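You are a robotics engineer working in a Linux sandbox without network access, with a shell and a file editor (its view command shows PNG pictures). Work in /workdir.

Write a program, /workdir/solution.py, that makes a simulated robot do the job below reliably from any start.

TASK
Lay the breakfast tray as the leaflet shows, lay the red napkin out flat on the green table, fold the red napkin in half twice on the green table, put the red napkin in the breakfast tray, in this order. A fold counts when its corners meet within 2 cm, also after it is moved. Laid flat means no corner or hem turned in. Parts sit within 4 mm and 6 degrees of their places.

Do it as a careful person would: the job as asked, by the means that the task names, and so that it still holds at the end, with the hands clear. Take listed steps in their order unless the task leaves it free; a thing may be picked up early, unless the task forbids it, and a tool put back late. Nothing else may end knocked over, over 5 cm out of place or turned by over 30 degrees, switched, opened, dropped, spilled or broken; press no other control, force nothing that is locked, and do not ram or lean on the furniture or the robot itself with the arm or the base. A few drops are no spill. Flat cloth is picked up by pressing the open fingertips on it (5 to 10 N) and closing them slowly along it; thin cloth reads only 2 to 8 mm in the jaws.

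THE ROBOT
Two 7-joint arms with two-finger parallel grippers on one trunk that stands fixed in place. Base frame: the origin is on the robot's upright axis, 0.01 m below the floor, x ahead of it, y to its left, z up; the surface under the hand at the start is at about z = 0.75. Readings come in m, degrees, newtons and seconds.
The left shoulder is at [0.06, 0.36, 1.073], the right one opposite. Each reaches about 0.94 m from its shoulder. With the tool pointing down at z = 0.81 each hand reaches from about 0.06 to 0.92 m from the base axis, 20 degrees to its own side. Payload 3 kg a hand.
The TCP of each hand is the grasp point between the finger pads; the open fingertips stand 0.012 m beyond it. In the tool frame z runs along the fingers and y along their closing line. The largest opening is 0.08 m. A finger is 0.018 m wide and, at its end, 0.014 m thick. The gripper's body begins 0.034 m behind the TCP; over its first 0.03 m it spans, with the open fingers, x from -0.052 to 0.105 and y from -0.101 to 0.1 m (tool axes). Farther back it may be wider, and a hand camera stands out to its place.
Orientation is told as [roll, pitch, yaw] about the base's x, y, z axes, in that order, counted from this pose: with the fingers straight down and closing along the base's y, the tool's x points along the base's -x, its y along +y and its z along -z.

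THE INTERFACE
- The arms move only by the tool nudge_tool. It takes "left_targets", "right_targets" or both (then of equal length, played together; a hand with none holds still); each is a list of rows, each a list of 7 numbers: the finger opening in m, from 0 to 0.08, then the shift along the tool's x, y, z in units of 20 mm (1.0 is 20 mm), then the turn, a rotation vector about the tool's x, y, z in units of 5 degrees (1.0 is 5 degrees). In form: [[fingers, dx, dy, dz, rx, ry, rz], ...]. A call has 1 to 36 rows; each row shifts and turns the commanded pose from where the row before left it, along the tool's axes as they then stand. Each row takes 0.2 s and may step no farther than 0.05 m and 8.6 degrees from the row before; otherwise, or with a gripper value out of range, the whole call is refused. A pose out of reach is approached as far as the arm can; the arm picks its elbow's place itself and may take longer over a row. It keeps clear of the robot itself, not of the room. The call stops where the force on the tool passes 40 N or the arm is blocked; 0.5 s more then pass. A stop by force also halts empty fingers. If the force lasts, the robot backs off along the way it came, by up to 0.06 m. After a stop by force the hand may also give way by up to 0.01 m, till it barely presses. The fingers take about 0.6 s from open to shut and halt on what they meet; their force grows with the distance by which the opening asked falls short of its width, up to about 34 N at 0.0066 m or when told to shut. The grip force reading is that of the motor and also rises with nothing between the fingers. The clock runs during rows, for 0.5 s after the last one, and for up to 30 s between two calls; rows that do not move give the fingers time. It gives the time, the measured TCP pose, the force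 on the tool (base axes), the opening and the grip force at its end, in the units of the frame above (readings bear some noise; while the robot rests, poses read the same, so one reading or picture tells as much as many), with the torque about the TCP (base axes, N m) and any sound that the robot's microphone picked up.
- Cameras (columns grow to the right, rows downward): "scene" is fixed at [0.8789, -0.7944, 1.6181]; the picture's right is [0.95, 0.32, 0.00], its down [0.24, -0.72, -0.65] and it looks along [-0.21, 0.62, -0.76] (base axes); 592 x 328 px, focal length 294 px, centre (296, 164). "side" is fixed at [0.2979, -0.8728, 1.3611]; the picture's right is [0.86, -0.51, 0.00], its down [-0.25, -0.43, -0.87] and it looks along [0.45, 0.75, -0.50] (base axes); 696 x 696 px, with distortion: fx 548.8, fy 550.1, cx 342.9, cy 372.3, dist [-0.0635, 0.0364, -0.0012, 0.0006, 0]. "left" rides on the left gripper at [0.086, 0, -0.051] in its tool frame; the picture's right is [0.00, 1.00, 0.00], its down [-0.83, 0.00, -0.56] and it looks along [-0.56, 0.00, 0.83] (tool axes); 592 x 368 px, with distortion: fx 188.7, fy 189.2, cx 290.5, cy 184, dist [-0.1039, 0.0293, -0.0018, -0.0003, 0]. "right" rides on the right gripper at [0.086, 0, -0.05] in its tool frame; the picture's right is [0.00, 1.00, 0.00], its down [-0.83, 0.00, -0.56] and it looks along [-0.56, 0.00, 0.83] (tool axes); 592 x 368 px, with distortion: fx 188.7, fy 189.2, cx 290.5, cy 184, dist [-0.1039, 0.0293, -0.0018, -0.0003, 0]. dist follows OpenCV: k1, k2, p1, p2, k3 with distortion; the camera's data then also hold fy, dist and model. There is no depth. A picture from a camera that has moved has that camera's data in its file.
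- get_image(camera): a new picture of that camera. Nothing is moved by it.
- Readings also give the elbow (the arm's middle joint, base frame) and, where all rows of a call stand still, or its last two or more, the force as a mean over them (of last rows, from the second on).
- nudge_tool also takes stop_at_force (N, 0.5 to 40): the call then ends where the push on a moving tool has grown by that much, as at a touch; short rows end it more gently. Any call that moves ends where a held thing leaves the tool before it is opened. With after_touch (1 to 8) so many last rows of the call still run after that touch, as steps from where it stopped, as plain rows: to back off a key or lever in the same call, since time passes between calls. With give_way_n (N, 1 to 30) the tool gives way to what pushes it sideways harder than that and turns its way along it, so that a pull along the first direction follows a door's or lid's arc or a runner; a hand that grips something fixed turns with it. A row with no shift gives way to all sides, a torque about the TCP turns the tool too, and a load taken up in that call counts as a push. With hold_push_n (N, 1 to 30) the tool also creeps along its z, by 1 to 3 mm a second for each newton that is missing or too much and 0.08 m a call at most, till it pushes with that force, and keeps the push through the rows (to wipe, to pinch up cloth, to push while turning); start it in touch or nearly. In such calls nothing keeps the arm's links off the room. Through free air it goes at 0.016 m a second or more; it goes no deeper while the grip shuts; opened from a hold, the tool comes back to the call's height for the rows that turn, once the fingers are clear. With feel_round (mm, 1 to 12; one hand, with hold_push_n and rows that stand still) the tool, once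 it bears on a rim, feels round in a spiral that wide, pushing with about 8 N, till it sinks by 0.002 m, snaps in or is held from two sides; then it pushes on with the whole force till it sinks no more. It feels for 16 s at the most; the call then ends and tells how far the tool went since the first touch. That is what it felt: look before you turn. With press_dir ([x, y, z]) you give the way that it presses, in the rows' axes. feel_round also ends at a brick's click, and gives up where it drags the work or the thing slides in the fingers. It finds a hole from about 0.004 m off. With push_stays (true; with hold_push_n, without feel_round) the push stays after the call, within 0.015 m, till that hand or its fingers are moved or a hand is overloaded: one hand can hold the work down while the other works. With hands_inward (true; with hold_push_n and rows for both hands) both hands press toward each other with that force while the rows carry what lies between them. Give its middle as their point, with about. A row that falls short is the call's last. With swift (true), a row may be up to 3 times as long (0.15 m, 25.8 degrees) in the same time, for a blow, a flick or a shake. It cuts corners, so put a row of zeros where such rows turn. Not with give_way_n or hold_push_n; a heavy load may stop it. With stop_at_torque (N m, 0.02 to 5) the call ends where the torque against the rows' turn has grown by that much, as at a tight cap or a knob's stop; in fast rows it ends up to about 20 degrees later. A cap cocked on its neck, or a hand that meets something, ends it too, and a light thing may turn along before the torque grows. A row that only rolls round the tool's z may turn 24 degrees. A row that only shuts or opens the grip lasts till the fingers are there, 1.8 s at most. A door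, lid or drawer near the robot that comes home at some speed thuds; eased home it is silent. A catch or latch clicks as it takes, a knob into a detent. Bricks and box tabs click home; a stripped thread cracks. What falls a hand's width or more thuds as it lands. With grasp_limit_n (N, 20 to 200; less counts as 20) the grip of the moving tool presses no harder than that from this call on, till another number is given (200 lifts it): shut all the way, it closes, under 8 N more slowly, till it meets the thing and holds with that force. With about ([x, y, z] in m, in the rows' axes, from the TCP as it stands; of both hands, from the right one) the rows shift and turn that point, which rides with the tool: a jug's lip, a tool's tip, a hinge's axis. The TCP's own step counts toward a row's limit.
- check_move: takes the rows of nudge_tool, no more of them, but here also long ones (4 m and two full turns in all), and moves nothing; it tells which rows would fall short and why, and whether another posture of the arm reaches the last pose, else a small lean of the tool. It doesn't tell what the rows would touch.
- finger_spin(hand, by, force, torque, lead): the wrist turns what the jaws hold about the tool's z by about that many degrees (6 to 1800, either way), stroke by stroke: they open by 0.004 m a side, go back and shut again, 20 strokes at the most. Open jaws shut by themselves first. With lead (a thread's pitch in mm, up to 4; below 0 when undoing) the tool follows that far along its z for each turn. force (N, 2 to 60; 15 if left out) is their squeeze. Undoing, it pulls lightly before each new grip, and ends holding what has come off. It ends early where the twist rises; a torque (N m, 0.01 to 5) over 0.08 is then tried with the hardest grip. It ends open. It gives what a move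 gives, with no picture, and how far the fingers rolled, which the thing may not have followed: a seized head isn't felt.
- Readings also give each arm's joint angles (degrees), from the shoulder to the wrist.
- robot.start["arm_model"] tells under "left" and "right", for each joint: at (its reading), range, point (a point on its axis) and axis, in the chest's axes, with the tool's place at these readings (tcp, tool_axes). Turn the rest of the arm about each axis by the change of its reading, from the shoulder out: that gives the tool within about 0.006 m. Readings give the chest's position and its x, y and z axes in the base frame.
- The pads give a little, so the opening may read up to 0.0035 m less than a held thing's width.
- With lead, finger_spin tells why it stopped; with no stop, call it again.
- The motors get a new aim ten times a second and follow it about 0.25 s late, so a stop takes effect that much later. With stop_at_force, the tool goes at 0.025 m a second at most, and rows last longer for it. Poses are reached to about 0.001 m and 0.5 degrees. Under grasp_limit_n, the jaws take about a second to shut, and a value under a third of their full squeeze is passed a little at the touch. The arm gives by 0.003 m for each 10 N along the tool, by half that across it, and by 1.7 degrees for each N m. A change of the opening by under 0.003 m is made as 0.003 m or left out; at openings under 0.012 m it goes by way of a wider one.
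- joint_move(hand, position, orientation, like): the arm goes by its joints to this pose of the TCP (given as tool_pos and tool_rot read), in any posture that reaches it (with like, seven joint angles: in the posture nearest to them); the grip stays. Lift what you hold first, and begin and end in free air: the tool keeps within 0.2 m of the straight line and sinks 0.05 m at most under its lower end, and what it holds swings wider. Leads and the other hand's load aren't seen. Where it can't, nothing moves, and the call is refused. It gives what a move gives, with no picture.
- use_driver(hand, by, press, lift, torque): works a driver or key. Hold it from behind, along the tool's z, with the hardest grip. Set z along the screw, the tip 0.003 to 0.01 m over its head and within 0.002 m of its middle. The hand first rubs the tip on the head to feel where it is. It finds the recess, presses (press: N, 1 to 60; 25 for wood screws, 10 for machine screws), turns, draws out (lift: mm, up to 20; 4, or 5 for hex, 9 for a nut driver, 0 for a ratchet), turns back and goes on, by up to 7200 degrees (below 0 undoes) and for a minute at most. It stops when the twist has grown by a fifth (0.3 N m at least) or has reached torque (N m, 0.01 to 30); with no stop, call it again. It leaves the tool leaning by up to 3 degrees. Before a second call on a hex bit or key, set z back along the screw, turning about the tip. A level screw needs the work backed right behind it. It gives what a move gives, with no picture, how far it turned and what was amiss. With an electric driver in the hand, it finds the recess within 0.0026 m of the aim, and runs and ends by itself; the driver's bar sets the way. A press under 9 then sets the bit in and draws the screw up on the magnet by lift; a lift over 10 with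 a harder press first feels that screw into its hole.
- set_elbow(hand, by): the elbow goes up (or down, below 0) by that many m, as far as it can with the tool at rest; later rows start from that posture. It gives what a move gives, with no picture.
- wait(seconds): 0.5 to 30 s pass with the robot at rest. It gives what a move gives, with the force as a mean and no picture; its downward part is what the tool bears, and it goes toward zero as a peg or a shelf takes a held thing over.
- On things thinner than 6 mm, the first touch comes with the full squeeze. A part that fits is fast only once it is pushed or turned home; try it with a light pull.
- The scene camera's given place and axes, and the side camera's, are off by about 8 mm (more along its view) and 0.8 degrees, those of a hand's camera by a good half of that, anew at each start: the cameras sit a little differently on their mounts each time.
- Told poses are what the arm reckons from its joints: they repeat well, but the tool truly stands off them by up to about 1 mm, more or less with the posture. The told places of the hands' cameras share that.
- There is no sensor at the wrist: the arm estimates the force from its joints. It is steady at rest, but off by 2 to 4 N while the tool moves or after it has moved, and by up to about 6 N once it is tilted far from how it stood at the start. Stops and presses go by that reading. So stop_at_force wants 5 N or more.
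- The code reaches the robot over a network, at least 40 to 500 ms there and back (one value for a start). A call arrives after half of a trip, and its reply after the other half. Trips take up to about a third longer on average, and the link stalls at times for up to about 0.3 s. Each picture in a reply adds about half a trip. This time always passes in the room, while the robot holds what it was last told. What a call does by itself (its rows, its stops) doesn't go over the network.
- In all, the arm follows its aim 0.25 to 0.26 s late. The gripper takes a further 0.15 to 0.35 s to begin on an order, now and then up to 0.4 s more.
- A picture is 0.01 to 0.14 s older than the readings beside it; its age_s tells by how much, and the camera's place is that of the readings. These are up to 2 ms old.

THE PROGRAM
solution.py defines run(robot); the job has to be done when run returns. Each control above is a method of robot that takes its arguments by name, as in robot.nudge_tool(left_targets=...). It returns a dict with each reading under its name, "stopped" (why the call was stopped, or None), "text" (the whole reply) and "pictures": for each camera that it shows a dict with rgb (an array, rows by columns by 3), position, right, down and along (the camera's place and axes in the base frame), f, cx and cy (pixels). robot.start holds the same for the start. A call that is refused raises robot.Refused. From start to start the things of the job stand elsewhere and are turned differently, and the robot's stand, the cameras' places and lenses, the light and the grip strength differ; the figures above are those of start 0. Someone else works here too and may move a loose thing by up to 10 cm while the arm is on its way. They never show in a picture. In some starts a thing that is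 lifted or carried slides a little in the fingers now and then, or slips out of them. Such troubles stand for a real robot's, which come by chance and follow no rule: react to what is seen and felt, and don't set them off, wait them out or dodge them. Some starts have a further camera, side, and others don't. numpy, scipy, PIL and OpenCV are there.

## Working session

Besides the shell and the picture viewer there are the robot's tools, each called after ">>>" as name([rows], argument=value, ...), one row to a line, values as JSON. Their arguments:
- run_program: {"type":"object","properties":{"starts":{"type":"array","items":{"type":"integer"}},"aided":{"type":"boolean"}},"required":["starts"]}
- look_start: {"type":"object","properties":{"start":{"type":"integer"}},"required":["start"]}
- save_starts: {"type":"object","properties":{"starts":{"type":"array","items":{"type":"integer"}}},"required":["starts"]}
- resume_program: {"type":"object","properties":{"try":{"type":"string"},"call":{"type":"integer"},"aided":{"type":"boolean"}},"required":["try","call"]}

Start 0 reads:
time_s: 0.0
left_tool_pos: [0.5941, 0.2739, 0.9949]
left_tool_rot: [0.1, 0.1, 0.0]
left_force: [0.0, 0.0, 0.0]
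left_moment: [0.0, 0.0, 0.0]
left_finger_gap: 0.08
left_gripper_force: 0.0
left_joint angles: [5.2, 4.0, 4.1, 125.4, -0.4, 50.7, 9.5]
left_elbow: [0.1629, 0.345, 1.3819]
right_tool_pos: [0.5252, -0.1644, 1.0201]
right_tool_rot: [0.0, 0.1, 0.1]
right_force: [0.0, 0.0, 0.0]
right_moment: [0.0, 0.0, 0.0]
right_finger_gap: 0.08
right_gripper_force: 0.0
right_joint angles: [17.9, -3.9, 4.8, 131.1, 0.4, 52.8, 22.4]
right_elbow: [0.1159, -0.335, 1.394]
chest position: [-0.0001, 0.0001, 1.0729]
chest axes: [[1.0, 0.0002, 0.0], [-0.0002, 1.0, 0.0], [0.0, 0.0, 1.0]]
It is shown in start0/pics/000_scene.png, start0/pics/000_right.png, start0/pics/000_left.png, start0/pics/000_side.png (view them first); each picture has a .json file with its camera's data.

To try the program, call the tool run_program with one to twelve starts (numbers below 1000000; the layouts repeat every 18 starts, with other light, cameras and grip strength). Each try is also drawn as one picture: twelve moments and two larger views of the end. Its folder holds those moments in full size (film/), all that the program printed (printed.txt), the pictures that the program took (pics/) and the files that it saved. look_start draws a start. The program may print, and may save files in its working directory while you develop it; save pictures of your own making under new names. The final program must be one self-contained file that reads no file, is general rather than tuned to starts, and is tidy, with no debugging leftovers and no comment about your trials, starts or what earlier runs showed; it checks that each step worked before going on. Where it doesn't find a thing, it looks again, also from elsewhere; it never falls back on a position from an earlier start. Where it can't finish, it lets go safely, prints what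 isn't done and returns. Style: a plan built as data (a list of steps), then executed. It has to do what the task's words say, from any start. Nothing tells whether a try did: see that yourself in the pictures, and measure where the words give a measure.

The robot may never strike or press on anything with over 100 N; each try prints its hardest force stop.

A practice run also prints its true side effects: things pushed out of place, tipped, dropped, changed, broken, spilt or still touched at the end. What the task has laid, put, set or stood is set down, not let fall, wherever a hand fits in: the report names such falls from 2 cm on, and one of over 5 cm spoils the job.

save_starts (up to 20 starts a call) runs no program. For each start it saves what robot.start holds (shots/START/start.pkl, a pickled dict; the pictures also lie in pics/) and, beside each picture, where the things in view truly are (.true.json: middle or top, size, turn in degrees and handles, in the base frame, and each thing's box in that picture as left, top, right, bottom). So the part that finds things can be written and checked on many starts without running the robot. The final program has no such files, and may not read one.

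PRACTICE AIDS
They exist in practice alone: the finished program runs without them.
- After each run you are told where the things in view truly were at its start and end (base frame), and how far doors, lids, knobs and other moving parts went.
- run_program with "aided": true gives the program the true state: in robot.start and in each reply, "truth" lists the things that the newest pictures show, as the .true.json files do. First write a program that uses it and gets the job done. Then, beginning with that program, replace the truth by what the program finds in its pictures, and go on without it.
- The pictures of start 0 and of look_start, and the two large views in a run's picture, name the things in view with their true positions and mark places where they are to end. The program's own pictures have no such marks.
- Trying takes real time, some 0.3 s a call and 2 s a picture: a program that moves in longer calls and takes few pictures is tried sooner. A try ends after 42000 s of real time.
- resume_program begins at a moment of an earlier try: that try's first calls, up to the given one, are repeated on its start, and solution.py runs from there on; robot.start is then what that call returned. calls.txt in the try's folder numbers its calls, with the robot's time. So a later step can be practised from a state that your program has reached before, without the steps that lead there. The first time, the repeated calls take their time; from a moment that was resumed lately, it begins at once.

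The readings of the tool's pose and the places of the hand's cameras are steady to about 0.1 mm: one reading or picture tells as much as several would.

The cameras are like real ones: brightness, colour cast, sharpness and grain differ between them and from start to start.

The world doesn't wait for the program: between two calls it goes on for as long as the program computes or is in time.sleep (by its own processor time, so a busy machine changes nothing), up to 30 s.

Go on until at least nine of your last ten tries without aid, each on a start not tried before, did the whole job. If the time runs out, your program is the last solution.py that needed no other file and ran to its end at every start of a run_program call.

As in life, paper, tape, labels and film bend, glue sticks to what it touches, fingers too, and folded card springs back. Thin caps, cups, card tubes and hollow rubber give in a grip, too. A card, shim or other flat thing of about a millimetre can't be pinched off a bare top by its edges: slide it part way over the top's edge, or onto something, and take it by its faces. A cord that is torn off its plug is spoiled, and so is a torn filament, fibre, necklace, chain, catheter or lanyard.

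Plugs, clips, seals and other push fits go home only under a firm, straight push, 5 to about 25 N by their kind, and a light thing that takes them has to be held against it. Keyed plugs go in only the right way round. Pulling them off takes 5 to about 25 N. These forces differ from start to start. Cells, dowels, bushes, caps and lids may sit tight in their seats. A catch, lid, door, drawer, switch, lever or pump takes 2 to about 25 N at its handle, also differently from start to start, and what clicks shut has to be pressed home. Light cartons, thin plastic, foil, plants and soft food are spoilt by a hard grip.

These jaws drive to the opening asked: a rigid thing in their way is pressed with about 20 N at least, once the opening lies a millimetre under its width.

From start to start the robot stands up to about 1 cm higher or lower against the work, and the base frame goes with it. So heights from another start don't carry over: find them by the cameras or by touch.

```bash
cd /workdir && ls -laR . | head -50 && cat start0/pics/*.json; nproc; free -g; python3 -c "import cv2, numpy, scipy; print(cv2.__version__, numpy.__version__, scipy.__version__)"
```

```text
.:
total 16
drwxr-xr-x  4 agent agent 4096 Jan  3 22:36 .
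drwxr-xr-x 22 root  root  4096 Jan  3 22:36 ..
drwxr-xr-x  2 agent agent 4096 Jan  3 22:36 pics
drwxr-xr-x  3 agent agent 4096 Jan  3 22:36 start0

./pics:
total 8
drwxr-xr-x 2 agent agent 4096 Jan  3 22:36 .
drwxr-xr-x 4 agent agent 4096 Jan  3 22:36 ..

./start0:
total 12
drwxr-xr-x 3 agent agent 4096 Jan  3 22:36 .
drwxr-xr-x 4 agent agent 4096 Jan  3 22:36 ..
drwxr-xr-x 2 agent agent 4096 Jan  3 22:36 pics

./start0/pics:
total 1476
drwxr-xr-x 2 agent agent   4096 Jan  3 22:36 .
drwxr-xr-x 3 agent agent   4096 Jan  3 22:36 ..
-rw-r--r-- 1 agent agent    272 Jan  1  1970 000_left.json
-rw-r--r-- 1 agent agent 259374 Jan  1  1970 000_left.png
-rw-r--r-- 1 agent agent    277 Jan  1  1970 000_right.json
-rw-r--r-- 1 agent agent 335673 Jan  1  1970 000_right.png
-rw-r--r-- 1 agent agent    198 Jan  1  1970 000_scene.json
-rw-r--r-- 1 agent agent 331029 Jan  1  1970 000_scene.png
-rw-r--r-- 1 agent agent    276 Jan  1  1970 000_side.json
-rw-r--r-- 1 agent agent 553087 Jan  1  1970 000_side.png
{"position": [0.5074, 0.2733, 1.0452], "right": [-0.0008, 1.0, 0.001], "down": [0.8282, -0.0, 0.5605], "along": [0.5605, 0.0013, -0.8282], "f": 188.7, "cx": 290.5, "cy": 184.0, "fy": 189.2, "dist": [-0.1039, 0.0293, -0.0018, -0.0003, 0], "model": "radial", "age_s": 0.114}{"position": [0.4389, -0.1643, 1.0702], "right": [-0.0012, 1.0, -0.0003], "down": [0.8276, 0.0012, 0.5614], "along": [0.5614, 0.0005, -0.8276], "f": 188.7, "cx": 290.5, "cy": 184.0, "fy": 189.2, "dist": [-0.1039, 0.0293, -0.0018, -0.0003, 0], "model": "radial", "age_s": 0.129}{"position": [0.8789, -0.7944, 1.6181], "right": [0.9469, 0.3215, 0.0], "down": [0.2443, -0.7194, -0.6502], "along": [-0.2091, 0.6157, -0.7598], "f": 293.6, "cx": 296.0, "cy": 164.0, "age_s": 0.131}{"position": [0.2979, -0.8728, 1.3611], "right":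 [0.8584, -0.513, 0.0], "down": [-0.2545, -0.4258, -0.8683], "along": [0.4454, 0.7453, -0.496], "f": 548.8, "cx": 342.9, "cy": 372.3, "fy": 550.1, "dist": [-0.0635, 0.0364, -0.0012, 0.0006, 0], "model": "radial", "age_s": 0.133}2
               total        used        free      shared  buff/cache   available
Mem:               3           0           3           0           0           3
Swap:              0           0           0
4.12.0 2.3.5 1.16.1
```

View /workdir/start0/pics/000_scene.png

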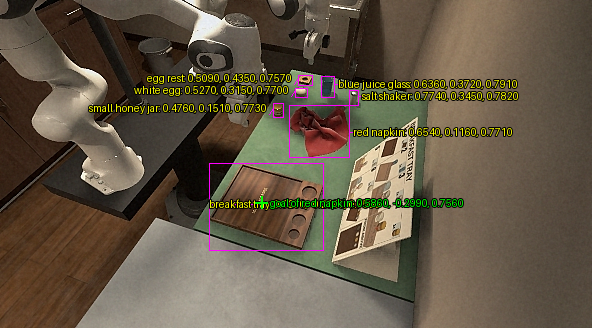

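View /workdir/start0/pics/000_right.png

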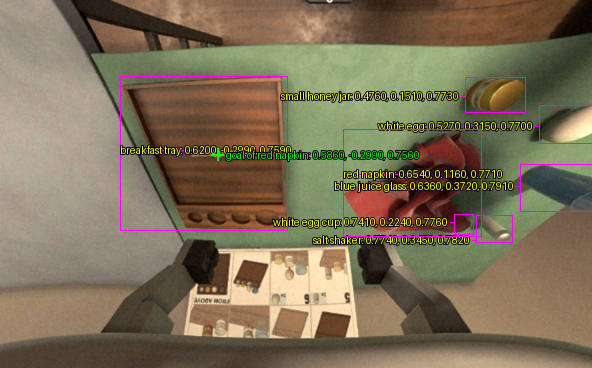

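View /workdir/start0/pics/000_left.png

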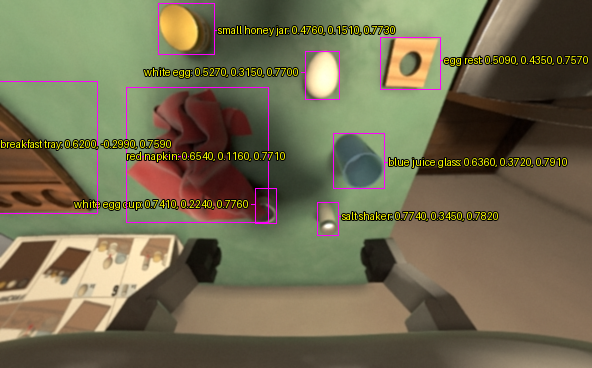

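View /workdir/start0/pics/000_side.png

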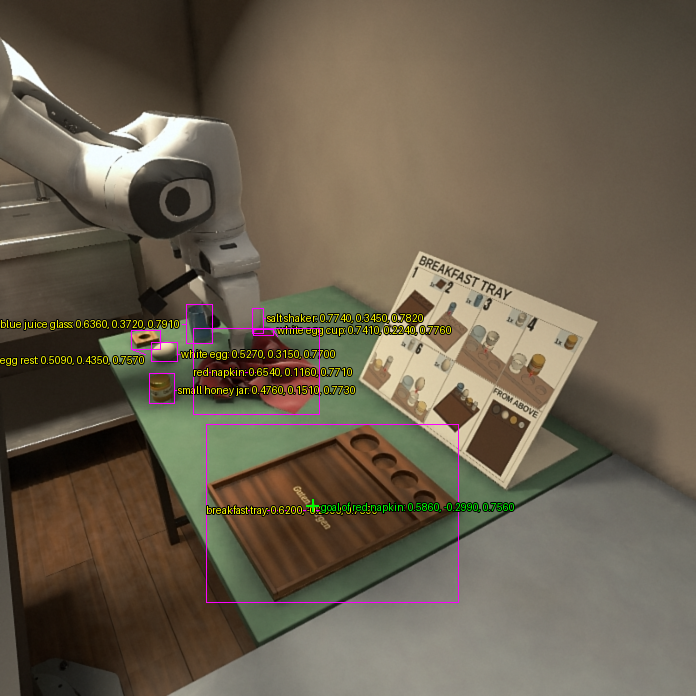

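>>> save_starts(starts=[0,1,2,3,4,5,6,7,8,9,10,11,12,13,14,15,16,17,18,19])

```text
shots/0: start.pkl, pics/000_scene.true.json, pics/000_right.true.json, pics/000_left.true.json, pics/000_side.true.json
shots/1: start.pkl, pics/000_scene.true.json, pics/000_right.true.json, pics/000_left.true.json, pics/000_side.true.json
shots/2: start.pkl, pics/000_scene.true.json, pics/000_right.true.json, pics/000_left.true.json, pics/000_side.true.json
shots/3: start.pkl, pics/000_scene.true.json, pics/000_right.true.json, pics/000_left.true.json, pics/000_side.true.json
shots/4: start.pkl, pics/000_scene.true.json, pics/000_right.true.json, pics/000_left.true.json, pics/000_side.true.json
shots/5: start.pkl, pics/000_scene.true.json, pics/000_right.true.json, pics/000_left.true.json, pics/000_side.true.json
shots/6: start.pkl, pics/000_scene.true.json, pics/000_right.true.json, pics/000_left.true.json, pics/000_side.true.json
shots/7: start.pkl, pics/000_scene.true.json, pics/000_right.true.json, pics/000_left.true.json, pics/000_side.true.json
shots/8: start.pkl, pics/000_scene.true.json, pics/000_right.true.json, pics/000_left.true.json, pics/000_side.true.json
shots/9: start.pkl, pics/000_scene.true.json, pics/000_right.true.json, pics/000_left.true.json, pics/000_side.true.json
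shots/10: start.pkl, pics/000_scene.true.json, pics/000_right.true.json, pics/000_left.true.json, pics/000_side.true.json
shots/11: start.pkl, pics/000_scene.true.json, pics/000_right.true.json, pics/000_left.true.json, pics/000_side.true.json
shots/12: start.pkl, pics/000_scene.true.json, pics/000_right.true.json, pics/000_left.true.json, pics/000_side.true.json
shots/13: start.pkl, pics/000_scene.true.json, pics/000_right.true.json, pics/000_left.true.json, pics/000_side.true.json
shots/14: start.pkl, pics/000_scene.true.json, pics/000_right.true.json, pics/000_left.true.json, pics/000_side.true.json
shots/15: start.pkl, pics/000_scene.true.json, pics/000_right.true.json, pics/000_left.true.json, pics/000_side.true.json
shots/16: start.pkl, pics/000_scene.true.json, pics/000_right.true.json, pics/000_left.true.json, pics/000_side.true.json
shots/17: start.pkl, pics/000_scene.true.json, pics/000_right.true.json, pics/000_left.true.json, pics/000_side.true.json
shots/18: start.pkl, pics/000_scene.true.json, pics/000_right.true.json, pics/000_left.true.json, pics/000_side.true.json
shots/19: start.pkl, pics/000_scene.true.json, pics/000_right.true.json, pics/000_left.true.json, pics/000_side.true.json
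```

```bash
cd /workdir && ls shots/0/pics shots/1/pics; cat shots/0/pics/000_scene.true.json; echo; cat shots/0/pics/000_side.true.json; python3 -c "
import pickle
d=pickle.load(open('shots/0/start.pkl','rb'))
for k,v in d.items():
    if k=='pictures':
        for c,p in v.items(): print(c,{a:(b if a!='rgb' else b.shape) for a,b in p.items()})
    else: print(k,':',v)
"
```

```text
shots/0/pics:
000_left.json
000_left.png
000_left.true.json
000_right.json
000_right.png
000_right.true.json
000_scene.json
000_scene.png
000_scene.true.json
000_side.json
000_side.png
000_side.true.json

shots/1/pics:
000_left.json
000_left.png
000_left.true.json
000_right.json
000_right.png
000_right.true.json
000_scene.json
000_scene.png
000_scene.true.json
000_side.json
000_side.png
000_side.true.json
{"time_s": 0.0, "things": [{"name": "blue juice glass", "centre": [0.636, 0.372, 0.791], "size": [0.056, 0.056, 0.082], "yaw": 84.0, "tilt": 0, "foot_top_z": [0.75, 0.832], "box": [321, 76, 334, 97]}, {"name": "white egg cup", "centre": [0.741, 0.224, 0.776], "size": [0.047, 0.047, 0.052], "yaw": 115.0, "tilt": 0, "foot_top_z": [0.75, 0.802]}, {"name": "small honey jar", "centre": [0.476, 0.151, 0.773], "size": [0.042, 0.042, 0.046], "yaw": 161.0, "tilt": 0, "foot_top_z": [0.75, 0.796], "box": [273, 103, 283, 117]}, {"name": "salt shaker", "centre": [0.774, 0.345, 0.782], "size": [0.032, 0.032, 0.064], "yaw": -172.0, "tilt": 0, "foot_top_z": [0.75, 0.814], "box": [349, 90, 358, 105]}, {"name": "white egg", "centre": [0.527, 0.315, 0.77], "size": [0.042, 0.04, 0.057], "yaw": -96.0, "tilt": 92, "foot_top_z": [0.749, 0.79], "box": [295, 88, 307, 97]}, {"name": "red napkin", "centre": [0.654, 0.116, 0.771], "corners": [[0.543, 0.155, 0.75], [0.684, -0.049, 0.75], [0.809, 0.084, 0.756], [0.732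, 0.235, 0.807]], "top_z": 0.819, "own_corners": [[0.615, 0.212, 0.75], [0.565, 0.089, 0.754], [0.684, -0.049, 0.75], [0.732, 0.235, 0.807]], "lies_open": 0.33, "box": [289, 105, 349, 157]}, {"name": "green table", "top": [0.765, 0.029, 0.75], "size": [0.96, 0.68], "yaw": -89.0}, {"name": "breakfast tray", "top": [0.586, -0.299, 0.756], "size": [0.236, 0.236], "yaw": -89.0}, {"name": "egg rest", "centre": [0.509, 0.435, 0.757], "size": [0.056, 0.056, 0.014], "yaw": -89.0, "tilt": 0, "foot_top_z": [0.75, 0.764], "box": [298, 75, 312, 85]}, {"name": "breakfast tray", "centre": [0.62, -0.299, 0.759], "size": [0.248, 0.316, 0.018], "yaw": -89.0, "tilt": 0, "foot_top_z": [0.75, 0.768], "box": [209, 163, 323, 250]}]}
{"time_s": 0.0, "things": [{"name": "blue juice glass", "centre": [0.636, 0.372, 0.791], "size": [0.056, 0.056, 0.082], "yaw": 84.0, "tilt": 0, "foot_top_z": [0.75, 0.832], "box": [186, 304, 212, 343]}, {"name": "white egg cup", "centre": [0.741, 0.224, 0.776], "size": [0.047, 0.047, 0.052], "yaw": 115.0, "tilt": 0, "foot_top_z": [0.75, 0.802], "box": [253, 329, 273, 335]}, {"name": "small honey jar", "centre": [0.476, 0.151, 0.773], "size": [0.042, 0.042, 0.046], "yaw": 161.0, "tilt": 0, "foot_top_z": [0.75, 0.796], "box": [149, 373, 174, 403]}, {"name": "salt shaker", "centre": [0.774, 0.345, 0.782], "size": [0.032, 0.032, 0.064], "yaw": -172.0, "tilt": 0, "foot_top_z": [0.75, 0.814], "box": [252, 308, 263, 333]}, {"name": "white egg", "centre": [0.527, 0.315, 0.77], "size": [0.042, 0.04, 0.057], "yaw": -96.0, "tilt": 92, "foot_top_z": [0.749, 0.79], "box": [151, 342, 177, 361]}, {"name": "red napkin", "centre": [0.654, 0.116, 0.771], "corners": [[0.543, 0.155, 0.75], [0.684, -0.049, 0.75], [0.809, 0.084, 0.756], [0.732, 0.235, 0.807]], "top_z": 0.819, "own_corners":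 [[0.615, 0.212, 0.75], [0.565, 0.089, 0.754], [0.684, -0.049, 0.75], [0.732, 0.235, 0.807]], "lies_open": 0.33, "box": [193, 328, 319, 414]}, {"name": "green table", "top": [0.765, 0.029, 0.75], "size": [0.96, 0.68], "yaw": -89.0}, {"name": "breakfast tray", "top": [0.586, -0.299, 0.756], "size": [0.236, 0.236], "yaw": -89.0}, {"name": "egg rest", "centre": [0.509, 0.435, 0.757], "size": [0.056, 0.056, 0.014], "yaw": -89.0, "tilt": 0, "foot_top_z": [0.75, 0.764], "box": [131, 330, 160, 349]}, {"name": "breakfast tray", "centre": [0.62, -0.299, 0.759], "size": [0.248, 0.316, 0.018], "yaw": -89.0, "tilt": 0, "foot_top_z": [0.75, 0.768], "box": [206, 424, 458, 602]}]}stopped : None
text : time_s: 0.0
left_tool_pos: [0.5941, 0.2739, 0.9949]
left_tool_rot: [0.1, 0.1, 0.0]
left_force: [0.0, 0.0, 0.0]
left_moment: [0.0, 0.0, 0.0]
left_finger_gap: 0.08
left_gripper_force: 0.0
left_joint angles: [5.2, 4.0, 4.1, 125.4, -0.4, 50.7, 9.5]
left_elbow: [0.1629, 0.345, 1.3819]
right_tool_pos: [0.5252, -0.1644, 1.0201]
right_tool_rot: [0.0, 0.1, 0.1]
right_force: [0.0, 0.0, 0.0]
right_moment: [0.0, 0.0, 0.0]
right_finger_gap: 0.08
right_gripper_force: 0.0
right_joint angles: [17.9, -3.9, 4.8, 131.1, 0.4, 52.8, 22.4]
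right_elbow: [0.1159, -0.335, 1.394]
chest position: [-0.0001, 0.0001, 1.0729]
chest axes: [[1.0, 0.0002, 0.0], [-0.0002, 1.0, 0.0], [0.0, 0.0, 1.0]]
time_s : 0.0
left_tool_pos : [0.5941, 0.2739, 0.9949]
left_tool_rot : [0.1, 0.1, 0.0]
left_force : [0.0, 0.0, 0.0]
left_moment : [0.0, 0.0, 0.0]
left_finger_gap : 0.08
left_gripper_force : 0.0
left_joint angles : [5.2, 4.0, 4.1, 125.4, -0.4, 50.7, 9.5]
left_elbow : [0.1629, 0.345, 1.3819]
right_tool_pos : [0.5252, -0.1644, 1.0201]
right_tool_rot : [0.0, 0.1, 0.1]
right_force : [0.0, 0.0, 0.0]
right_moment : [0.0, 0.0, 0.0]
right_finger_gap : 0.08
right_gripper_force : 0.0
right_joint angles : [17.9, -3.9, 4.8, 131.1, 0.4, 52.8, 22.4]
right_elbow : [0.1159, -0.335, 1.394]
chest position : [-0.0001, 0.0001, 1.0729]
chest axes : [[1.0, 0.0002, 0.0], [-0.0002, 1.0, 0.0], [0.0, 0.0, 1.0]]
scene {'position': array([ 0.8789, -0.7944,  1.6181]), 'right': array([0.9469, 0.3215, 0.    ]), 'down': array([ 0.2443, -0.7194, -0.6502]), 'along': array([-0.2091,  0.6157, -0.7598]), 'f': 293.6, 'cx': 296.0, 'cy': 164.0, 'age_s': 0.131, 'rgb': (328, 592, 3)}
right {'position': array([ 0.4389, -0.1643,  1.0702]), 'right': array([-1.2e-03,  1.0e+00, -3.0e-04]), 'down': array([0.8276, 0.0012, 0.5614]), 'along': array([ 5.614e-01,  5.000e-04, -8.276e-01]), 'f': 188.7, 'cx': 290.5, 'cy': 184.0, 'fy': 189.2, 'dist': array([-0.1039,  0.0293, -0.0018, -0.0003,  0.    ]), 'model': 'radial', 'age_s': 0.129, 'rgb': (368, 592, 3)}
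left {'position': array([0.5074, 0.2733, 1.0452]), 'right': array([-8.e-04,  1.e+00,  1.e-03]), 'down': array([ 0.8282, -0.    ,  0.5605]), 'along': array([ 0.5605,  0.0013, -0.8282]), 'f': 188.7, 'cx': 290.5, 'cy': 184.0, 'fy': 189.2, 'dist': array([-0.1039,  0.0293, -0.0018, -0.0003,  0.    ]), 'model': 'radial', 'age_s': 0.114, 'rgb': (368, 592, 3)}
side {'position': array([ 0.2979, -0.8728,  1.3611]), 'right': array([ 0.8584, -0.513 ,  0.    ]), 'down': array([-0.2545, -0.4258, -0.8683]), 'along': array([ 0.4454,  0.7453, -0.496 ]), 'f': 548.8, 'cx': 342.9, 'cy': 372.3, 'fy': 550.1, 'dist': array([-0.0635,  0.0364, -0.0012,  0.0006,  0.    ]), 'model': 'radial', 'age_s': 0.133, 'rgb': (696, 696, 3)}
arm_model : {'left': {'at': [5.17, 4.04, 4.05, 125.4, -0.41, 50.7, 9.5], 'range': [[-164.0, 164.0], [-99.0, 99.0], [-164.0, 164.0], [6.0, 174.0], [-164.0, 164.0], [-33.0, 179.0], [-209.0, 119.0]], 'point': [[0.06, 0.36, 0.0], [0.06, 0.36, 0.0], [0.0822, 0.358, 0.3152], [0.1634, 0.3448, 0.3094], [0.5078, 0.288, 0.1292], [0.5078, 0.288, 0.1292], [0.5943, 0.2736, 0.022]], 'axis': [[0.0, 0.0, -1.0], [0.0901, 0.9959, 0.0], [-0.0702, 0.0064, -0.9975], [0.1601, 0.9871, -0.005], [-0.7619, 0.1268, 0.6351], [0.1646, 0.9864, 0.0006], [0.0021, -0.0009, 1.0]], 'slides': [False, False, False, False, False, False, False], 'tcp': [0.5941, 0.2737, -0.078], 'tool_axes': [[-1.0, -0.0004, 0.0021], [-0.0004, 1.0, 0.0009], [-0.0021, 0.0009, -1.0]]}, 'right': {'at': [17.93, -3.86, 4.81, 131.1, 0.41, 52.81, 22.42], 'range': [[-164.0, 164.0], [-99.0, 99.0], [-164.0, 164.0], [6.0, 174.0], [-164.0, 164.0], [-33.0, 179.0], [-209.0, 119.0]], 'point': [[0.06, -0.36, 0.0], [0.06, -0.36, 0.0], [0.0397, -0.3666, 0.3153], [0.1156, -0.3347, 0.3208], [0.444, -0.1982, 0.1541], [0.444, -0.1982, 0.1541], [0.5252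, -0.1646, 0.047]], 'axis': [[0.0, 0.0, 1.0], [-0.3079, 0.9514, 0.0], [-0.0641, -0.0207, 0.9977], [-0.3864, 0.9223, -0.0057], [0.7355, 0.3044, -0.6052], [-0.3824, 0.924, 0.0001], [-0.0009, -0.0003, -1.0]], 'slides': [False, False, False, False, False, False, False], 'tcp': [0.5251, -0.1646, -0.053], 'tool_axes': [[-1.0, -0.0012, 0.0009], [-0.0012, 1.0, -0.0003], [-0.0009, -0.0003, -1.0]]}}
```

```bash
cd /workdir && cat > /workdir/t_list.py <<'E'
import json,sys
for s in range(20):
    d=json.load(open(f'shots/{s}/pics/000_scene.true.json'))
    print('---',s)
    for t in d['things']:
        print('  ',{k:v for k,v in t.items() if k not in('box','corners')})
E
python3 t_list.py | cut -c1-250 | head -100
python3 - <<'E'
from PIL import Image
import pickle,numpy as np
for cam in ['scene','side']:
    ims=[]
    for s in range(18):
        d=pickle.load(open(f'/workdir/shots/{s}/start.pkl','rb'))
        im=d['pictures'][cam]['rgb']
        ims.append(im)
    print([i.shape for i in ims])
    h=max(i.shape[0] for i in ims);w=max(i.shape[1] for i in ims)
    if cam=='scene':
        M=np.zeros((h*6,w*3,3),np.uint8)
        for k,i in enumerate(ims): M[(k//3)*h:(k//3)*h+i.shape[0],(k%3)*w:(k%3)*w+i.shape[1]]=i
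        Image.fromarray(M).save('/workdir/pics/m_scene.png')
    else:
      for b in range(3):
        M=np.zeros((h*2,w*3,3),np.uint8)
        for k,i in enumerate(ims[6*b:6*b+6]): M[(k//3)*h:(k//3)*h+i.shape[0],(k%3)*w:(k%3)*w+i.shape[1]]=i
        Image.fromarray(M).save(f'/workdir/pics/m_side{b}.png')
E
```

```text
--- 0
   {'name': 'blue juice glass', 'centre': [0.636, 0.372, 0.791], 'size': [0.056, 0.056, 0.082], 'yaw': 84.0, 'tilt': 0, 'foot_top_z': [0.75, 0.832]}
   {'name': 'white egg cup', 'centre': [0.741, 0.224, 0.776], 'size': [0.047, 0.047, 0.052], 'yaw': 115.0, 'tilt': 0, 'foot_top_z': [0.75, 0.802]}
   {'name': 'small honey jar', 'centre': [0.476, 0.151, 0.773], 'size': [0.042, 0.042, 0.046], 'yaw': 161.0, 'tilt': 0, 'foot_top_z': [0.75, 0.796]}
   {'name': 'salt shaker', 'centre': [0.774, 0.345, 0.782], 'size': [0.032, 0.032, 0.064], 'yaw': -172.0, 'tilt': 0, 'foot_top_z': [0.75, 0.814]}
   {'name': 'white egg', 'centre': [0.527, 0.315, 0.77], 'size': [0.042, 0.04, 0.057], 'yaw': -96.0, 'tilt': 92, 'foot_top_z': [0.749, 0.79]}
   {'name': 'red napkin', 'centre': [0.654, 0.116, 0.771], 'top_z': 0.819, 'own_corners': [[0.615, 0.212, 0.75], [0.565, 0.089, 0.754], [0.684, -0.049, 0.75], [0.732, 0.235, 0.807]], 'lies_open': 0.33}
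   {'name': 'green table', 'top': [0.765, 0.029, 0.75], 'size': [0.96, 0.68], 'yaw': -89.0}
   {'name': 'breakfast tray', 'top': [0.586, -0.299, 0.756], 'size': [0.236, 0.236], 'yaw': -89.0}
   {'name': 'egg rest', 'centre': [0.509, 0.435, 0.757], 'size': [0.056, 0.056, 0.014], 'yaw': -89.0, 'tilt': 0, 'foot_top_z': [0.75, 0.764]}
   {'name': 'breakfast tray', 'centre': [0.62, -0.299, 0.759], 'size': [0.248, 0.316, 0.018], 'yaw': -89.0, 'tilt': 0, 'foot_top_z': [0.75, 0.768]}
--- 1
   {'name': 'blue juice glass', 'centre': [0.432, -0.012, 0.784], 'size': [0.056, 0.056, 0.082], 'yaw': -88.0, 'tilt': 0, 'foot_top_z': [0.743, 0.825]}
   {'name': 'white egg cup', 'centre': [0.528, 0.131, 0.769], 'size': [0.047, 0.047, 0.052], 'yaw': -163.0, 'tilt': 0, 'foot_top_z': [0.743, 0.795]}
   {'name': 'small honey jar', 'centre': [0.364, 0.11, 0.766], 'size': [0.042, 0.042, 0.046], 'yaw': -6.0, 'tilt': 0, 'foot_top_z': [0.743, 0.789]}
   {'name': 'salt shaker', 'centre': [0.704, 0.238, 0.775], 'size': [0.032, 0.032, 0.064], 'yaw': -78.0, 'tilt': 0, 'foot_top_z': [0.743, 0.807]}
   {'name': 'white egg', 'centre': [0.684, 0.071, 0.762], 'size': [0.042, 0.04, 0.057], 'yaw': 84.0, 'tilt': 92, 'foot_top_z': [0.742, 0.783]}
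   {'name': 'red napkin', 'centre': [0.61, -0.161, 0.763], 'top_z': 0.812, 'own_corners': [[0.535, -0.102, 0.744], [0.519, -0.187, 0.747], [0.594, -0.206, 0.767], [0.702, -0.129, 0.743]], 'lies_open': 0.27}
   {'name': 'green table', 'top': [0.661, -0.168, 0.743], 'size': [0.96, 0.68], 'yaw': -78.0}
   {'name': 'breakfast tray', 'top': [0.546, -0.524, 0.749], 'size': [0.236, 0.236], 'yaw': -78.0}
   {'name': 'breakfast tray', 'centre': [0.579, -0.517, 0.752], 'size': [0.248, 0.316, 0.018], 'yaw': -78.0, 'tilt': 0, 'foot_top_z': [0.743, 0.761]}
   {'name': 'egg rest', 'centre': [0.333, 0.183, 0.75], 'size': [0.056, 0.056, 0.014], 'yaw': -78.0, 'tilt': 0, 'foot_top_z': [0.743, 0.757]}
--- 2
   {'name': 'blue juice glass', 'centre': [0.755, 0.413, 0.78], 'size': [0.056, 0.056, 0.082], 'yaw': 133.0, 'tilt': 0, 'foot_top_z': [0.739, 0.821]}
   {'name': 'white egg cup', 'centre': [0.455, 0.335, 0.765], 'size': [0.047, 0.047, 0.052], 'yaw': -88.0, 'tilt': 0, 'foot_top_z': [0.739, 0.791]}
   {'name': 'small honey jar', 'centre': [0.609, 0.254, 0.762], 'size': [0.042, 0.042, 0.046], 'yaw': -82.0, 'tilt': 0, 'foot_top_z': [0.739, 0.785]}
   {'name': 'salt shaker', 'centre': [0.509, 0.405, 0.771], 'size': [0.032, 0.032, 0.064], 'yaw': 140.0, 'tilt': 0, 'foot_top_z': [0.739, 0.803]}
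   {'name': 'white egg', 'centre': [0.595, 0.382, 0.759], 'size': [0.042, 0.04, 0.057], 'yaw': 120.0, 'tilt': 92, 'foot_top_z': [0.738, 0.78]}
   {'name': 'red napkin', 'centre': [0.642, 0.093, 0.761], 'top_z': 0.805, 'own_corners': [[0.568, 0.149, 0.748], [0.549, 0.065, 0.745], [0.634, 0.053, 0.764], [0.702, 0.159, 0.739]], 'lies_open': 0.26}
   {'name': 'green table', 'top': [0.727, 0.054, 0.739], 'size': [0.96, 0.68], 'yaw': -80.0}
   {'name': 'breakfast tray', 'top': [0.6, -0.297, 0.745], 'size': [0.236, 0.236], 'yaw': -80.0}
   {'name': 'egg rest', 'centre': [0.411, 0.416, 0.746], 'size': [0.056, 0.056, 0.014], 'yaw': -80.0, 'tilt': 0, 'foot_top_z': [0.739, 0.753]}
   {'name': 'breakfast tray leaflet', 'centre': [0.958, -0.16, 0.872], 'size': [0.42, 0.193, 0.265], 'yaw': -77.0, 'tilt': 0, 'foot_top_z': [0.739, 1.004]}
   {'name': 'breakfast tray', 'centre': [0.633, -0.291, 0.748], 'size': [0.248, 0.316, 0.018], 'yaw': -80.0, 'tilt': 0, 'foot_top_z': [0.739, 0.757]}
--- 3
   {'name': 'blue juice glass', 'centre': [0.718, 0.259, 0.786], 'size': [0.056, 0.056, 0.082], 'yaw': -34.0, 'tilt': 0, 'foot_top_z': [0.745, 0.827]}
   {'name': 'white egg cup', 'centre': [0.408, 0.208, 0.771], 'size': [0.047, 0.047, 0.052], 'yaw': -177.0, 'tilt': 0, 'foot_top_z': [0.745, 0.797]}
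   {'name': 'small honey jar', 'centre': [0.521, 0.165, 0.768], 'size': [0.042, 0.042, 0.046], 'yaw': 128.0, 'tilt': 0, 'foot_top_z': [0.745, 0.791]}
   {'name': 'salt shaker', 'centre': [0.303, 0.174, 0.777], 'size': [0.032, 0.032, 0.064], 'yaw': 156.0, 'tilt': 0, 'foot_top_z': [0.745, 0.809]}
   {'name': 'white egg', 'centre': [0.591, 0.225, 0.765], 'size': [0.042, 0.04, 0.057], 'yaw': -167.0, 'tilt': 92, 'foot_top_z': [0.744, 0.785]}
   {'name': 'red napkin', 'centre': [0.551, -0.111, 0.767], 'top_z': 0.819, 'own_corners': [[0.526, 0.005, 0.765], [0.463, -0.12, 0.748], [0.529, -0.16, 0.769], [0.643, -0.103, 0.745]], 'lies_open': 0.26}
   {'name': 'green table', 'top': [0.6, -0.063, 0.745], 'size': [0.96, 0.68], 'yaw': -87.0}
   {'name': 'breakfast tray', 'top': [0.432, -0.397, 0.751], 'size': [0.236, 0.236], 'yaw': -87.0}
   {'name': 'breakfast tray leaflet', 'centre': [0.792, -0.306, 0.877], 'size': [0.42, 0.193, 0.265], 'yaw': -89.0, 'tilt': 0, 'foot_top_z': [0.745, 1.01]}
   {'name': 'breakfast tray', 'centre': [0.466, -0.395, 0.754], 'size': [0.248, 0.316, 0.018], 'yaw': -87.0, 'tilt': 0, 'foot_top_z': [0.745, 0.763]}
--- 4
   {'name': 'blue juice glass', 'centre': [0.539, 0.211, 0.773], 'size': [0.056, 0.056, 0.082], 'yaw': -38.0, 'tilt': 0, 'foot_top_z': [0.732, 0.814]}
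   {'name': 'white egg cup', 'centre': [0.732, 0.215, 0.758], 'size': [0.047, 0.047, 0.052], 'yaw': -127.0, 'tilt': 0, 'foot_top_z': [0.732, 0.784]}
   {'name': 'small honey jar', 'centre': [0.532, 0.292, 0.755], 'size': [0.042, 0.042, 0.046], 'yaw': -101.0, 'tilt': 0, 'foot_top_z': [0.732, 0.778]}
   {'name': 'salt shaker', 'centre': [0.619, 0.324, 0.764], 'size': [0.032, 0.032, 0.064], 'yaw': -69.0, 'tilt': 0, 'foot_top_z': [0.732, 0.796]}
   {'name': 'white egg', 'centre': [0.762, 0.307, 0.752], 'size': [0.042, 0.04, 0.057], 'yaw': -45.0, 'tilt': 92, 'foot_top_z': [0.731, 0.773]}
   {'name': 'red napkin', 'centre': [0.632, -0.028, 0.754], 'top_z': 0.804, 'own_corners': [[0.583, 0.066, 0.733], [0.535, -0.026, 0.741], [0.603, -0.159, 0.733], [0.708, 0.007, 0.733]], 'lies_open': 0.28}
   {'name': 'green table', 'top': [0.744, -0.025, 0.732], 'size': [0.96, 0.68], 'yaw': -96.0}
   {'name': 'breakfast tray', 'top': [0.527, -0.329, 0.738], 'size': [0.236, 0.236], 'yaw': -96.0}
   {'name': 'egg rest', 'centre': [0.538, 0.409, 0.739], 'size': [0.056, 0.056, 0.014], 'yaw': -96.0, 'tilt': 0, 'foot_top_z': [0.732, 0.746]}
   {'name': 'breakfast tray', 'centre': [0.561, -0.333, 0.741], 'size': [0.248, 0.316, 0.018], 'yaw': -96.0, 'tilt': 0, 'foot_top_z': [0.732, 0.75]}
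   {'name': 'breakfast tray leaflet', 'centre': [0.937, -0.257, 0.865], 'size': [0.42, 0.193, 0.265], 'yaw': -94.0, 'tilt': 0, 'foot_top_z': [0.732, 0.998]}
--- 5
   {'name': 'blue juice glass', 'centre': [0.608, 0.106, 0.788], 'size': [0.056, 0.056, 0.082], 'yaw': 62.0, 'tilt': 0, 'foot_top_z': [0.747, 0.829]}
   {'name': 'white egg cup', 'centre': [0.808, 0.169, 0.773], 'size': [0.047, 0.047, 0.052], 'yaw': 113.0, 'tilt': 0, 'foot_top_z': [0.747, 0.799]}
   {'name': 'small honey jar', 'centre': [0.694, 0.242, 0.77], 'size': [0.042, 0.042, 0.046], 'yaw': -146.0, 'tilt': 0, 'foot_top_z': [0.747, 0.793]}
   {'name': 'salt shaker', 'centre': [0.564, 0.214, 0.779], 'size': [0.032, 0.032, 0.064], 'yaw': -49.0, 'tilt': 0, 'foot_top_z': [0.747, 0.811]}
   {'name': 'white egg', 'centre': [0.412, 0.123, 0.767], 'size': [0.042, 0.04, 0.057], 'yaw': 116.0, 'tilt': 92, 'foot_top_z': [0.746, 0.788]}
   {'name': 'red napkin', 'centre': [0.566, -0.08, 0.768], 'top_z': 0.819, 'own_corners': [[0.534, 0.011, 0.751], [0.477, -0.071, 0.75], [0.527, -0.112, 0.773], [0.64, -0.084, 0.748]], 'lies_open': 0.25}
   {'name': 'green table', 'top': [0.666, -0.147, 0.747], 'size': [0.96, 0.68], 'yaw': -101.0}
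   {'name': 'breakfast tray', 'top': [0.422, -0.43, 0.753], 'size': [0.236, 0.236], 'yaw': -101.0}
   {'name': 'breakfast tray', 'centre': [0.456, -0.437, 0.756], 'size': [0.248, 0.316, 0.018], 'yaw': -101.0, 'tilt': 0, 'foot_top_z': [0.747, 0.765]}
   {'name': 'breakfast tray leaflet', 'centre': [0.816, -0.408, 0.88], 'size': [0.42, 0.193, 0.265], 'yaw': -103.0, 'tilt': 0, 'foot_top_z': [0.747, 1.013]}
   {'name': 'egg rest', 'centre': [0.5, 0.304, 0.754], 'size': [0.056, 0.056, 0.014], 'yaw': -101.0, 'tilt': 0, 'foot_top_z': [0.747, 0.761]}
--- 6
   {'name': 'blue juice glass', 'centre': [0.812, -0.028, 0.777], 'size': [0.056, 0.056, 0.082], 'yaw': 33.0, 'tilt': 0, 'foot_top_z': [0.736, 0.818]}
   {'name': 'white egg cup', 'centre': [0.561, 0.148, 0.762], 'size': [0.047, 0.047, 0.052], 'yaw': -75.0, 'tilt': 0, 'foot_top_z': [0.736, 0.788]}
   {'name': 'small honey jar', 'centre': [0.54, 0.062, 0.759], 'size': [0.042, 0.042, 0.046], 'yaw': -172.0, 'tilt': 0, 'foot_top_z': [0.736, 0.782]}
   {'name': 'salt shaker', 'centre': [0.746, 0.219, 0.768], 'size': [0.032, 0.032, 0.064], 'yaw': 164.0, 'tilt': 0, 'foot_top_z': [0.736, 0.8]}
   {'name': 'white egg', 'centre': [0.477, 0.208, 0.756], 'size': [0.042, 0.04, 0.057], 'yaw': 14.0, 'tilt': 92, 'foot_top_z': [0.735, 0.777]}
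   {'name': 'red napkin', 'centre': [0.666, -0.08, 0.76], 'top_z': 0.811, 'own_corners': [[0.629, 0.014, 0.737], [0.575, -0.072, 0.739], [0.631, -0.118, 0.788], [0.732, -0.069, 0.737]], 'lies_open': 0.25}
   {'name': 'green table', 'top': [0.704, -0.141, 0.736], 'size': [0.96, 0.68], 'yaw': -100.0}
   {'name': 'breakfast tray', 'top': [0.468, -0.431, 0.742], 'size': [0.236, 0.236], 'yaw': -100.0}
   {'name': 'egg rest', 'centre': [0.526, 0.305, 0.743], 'size': [0.056, 0.056, 0.014], 'yaw': -100.0, 'tilt': 0, 'foot_top_z': [0.736, 0.75]}
   {'name': 'breakfast tray', 'centre': [0.502, -0.437, 0.745], 'size': [0.248, 0.316, 0.018], 'yaw': -100.0, 'tilt': 0, 'foot_top_z': [0.736, 0.754]}
--- 7
   {'name': 'blue juice glass', 'centre': [0.682, 0.247, 0.79], 'size': [0.056, 0.056, 0.082], 'yaw': -34.0, 'tilt': 0, 'foot_top_z': [0.749, 0.831]}
   {'name': 'white egg cup', 'centre': [0.599, 0.129, 0.775], 'size': [0.047, 0.047, 0.052], 'yaw': 44.0, 'tilt': 0, 'foot_top_z': [0.749, 0.801]}
   {'name': 'small honey jar', 'centre': [0.743, 0.006, 0.772], 'size': [0.042, 0.042, 0.046], 'yaw': -94.0, 'tilt': 0, 'foot_top_z': [0.749, 0.795]}
   {'name': 'salt shaker', 'centre': [0.455, 0.145, 0.781], 'size': [0.032, 0.032, 0.064], 'yaw': -88.0, 'tilt': 0, 'foot_top_z': [0.749, 0.813]}
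   {'name': 'white egg', 'centre': [0.517, 0.248, 0.768], 'size': [0.042, 0.04, 0.057], 'yaw': 46.0, 'tilt': 92, 'foot_top_z': [0.748, 0.789]}
   {'name': 'red napkin', 'centre': [0.606, -0.141, 0.769], 'top_z': 0.815, 'own_corners': [[0.62, -0.041, 0.756], [0.515, -0.115, 0.753], [0.532, -0.257, 0.749], [0.705, -0.144, 0.749]], 'lies_open': 0.31}
   {'name': 'green table', 'top': [0.658, -0.129, 0.749], 'size': [0.96, 0.68], 'yaw': -88.0}
   {'name': 'breakfast tray', 'top': [0.488, -0.461, 0.755], 'size': [0.236, 0.236], 'yaw': -88.0}
   {'name': 'egg rest', 'centre': [0.391, 0.27, 0.756], 'size': [0.056, 0.056, 0.014], 'yaw': -88.0, 'tilt': 0, 'foot_top_z': [0.749, 0.763]}
   {'name': 'breakfast tray', 'centre': [0.522, -0.46, 0.758], 'size': [0.248, 0.316, 0.018], 'yaw': -88.0, 'tilt': 0, 'foot_top_z': [0.749, 0.767]}
--- 8
   {'name': 'blue juice glass', 'centre': [0.684, 0.289, 0.785], 'size': [0.056, 0.056, 0.082], 'yaw': -95.0, 'tilt': 0, 'foot_top_z': [0.744, 0.826]}
   {'name': 'white egg cup', 'centre': [0.555, 0.289, 0.77], 'size': [0.047, 0.047, 0.052], 'yaw': -84.0, 'tilt': 0, 'foot_top_z': [0.744, 0.796]}
   {'name': 'small honey jar', 'centre': [0.484, 0.188, 0.767], 'size': [0.042, 0.042, 0.046], 'yaw': -155.0, 'tilt': 0, 'foot_top_z': [0.744, 0.79]}
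   {'name': 'salt shaker', 'centre': [0.777, 0.237, 0.776], 'size': [0.032, 0.032, 0.064], 'yaw': 175.0, 'tilt': 0, 'foot_top_z': [0.744, 0.808]}
   {'name': 'white egg', 'centre': [0.412, 0.022, 0.764], 'size': [0.042, 0.04, 0.057], 'yaw': 4.0, 'tilt': 92, 'foot_top_z': [0.743, 0.785]}
   {'name': 'red napkin', 'centre': [0.546, -0.047, 0.766], 'top_z': 0.814, 'own_corners': [[0.501, 0.039, 0.745], [0.456, -0.044, 0.751], [0.526, -0.077, 0.787], [0.648, -0.014, 0.745]], 'lies_open': 0.27}
   {'name': 'green table', 'top': [0.648, -0.122, 0.744], 'size': [0.96, 0.68], 'yaw': -95.0}
   {'name': 'breakfast tray', 'top': [0.435, -0.429, 0.75], 'size': [0.236, 0.236], 'yaw': -95.0}
[(328, 592, 3), (328, 592, 3), (328, 592, 3), (328, 592, 3), (328, 592, 3), (328, 592, 3), (328, 592, 3), (328, 592, 3), (328, 592, 3), (328, 592, 3), (328, 592, 3), (328, 592, 3), (328, 592, 3), (328, 592, 3), (328, 592, 3), (328, 592, 3), (328, 592, 3), (328, 592, 3)]
[(696, 696, 3), (696, 696, 3), (696, 696, 3), (696, 696, 3), (696, 696, 3), (696, 696, 3), (696, 696, 3), (696, 696, 3), (696, 696, 3), (696, 696, 3), (696, 696, 3), (696, 696, 3), (696, 696, 3), (696, 696, 3), (696, 696, 3), (696, 696, 3), (696, 696, 3), (696, 696, 3)]
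```

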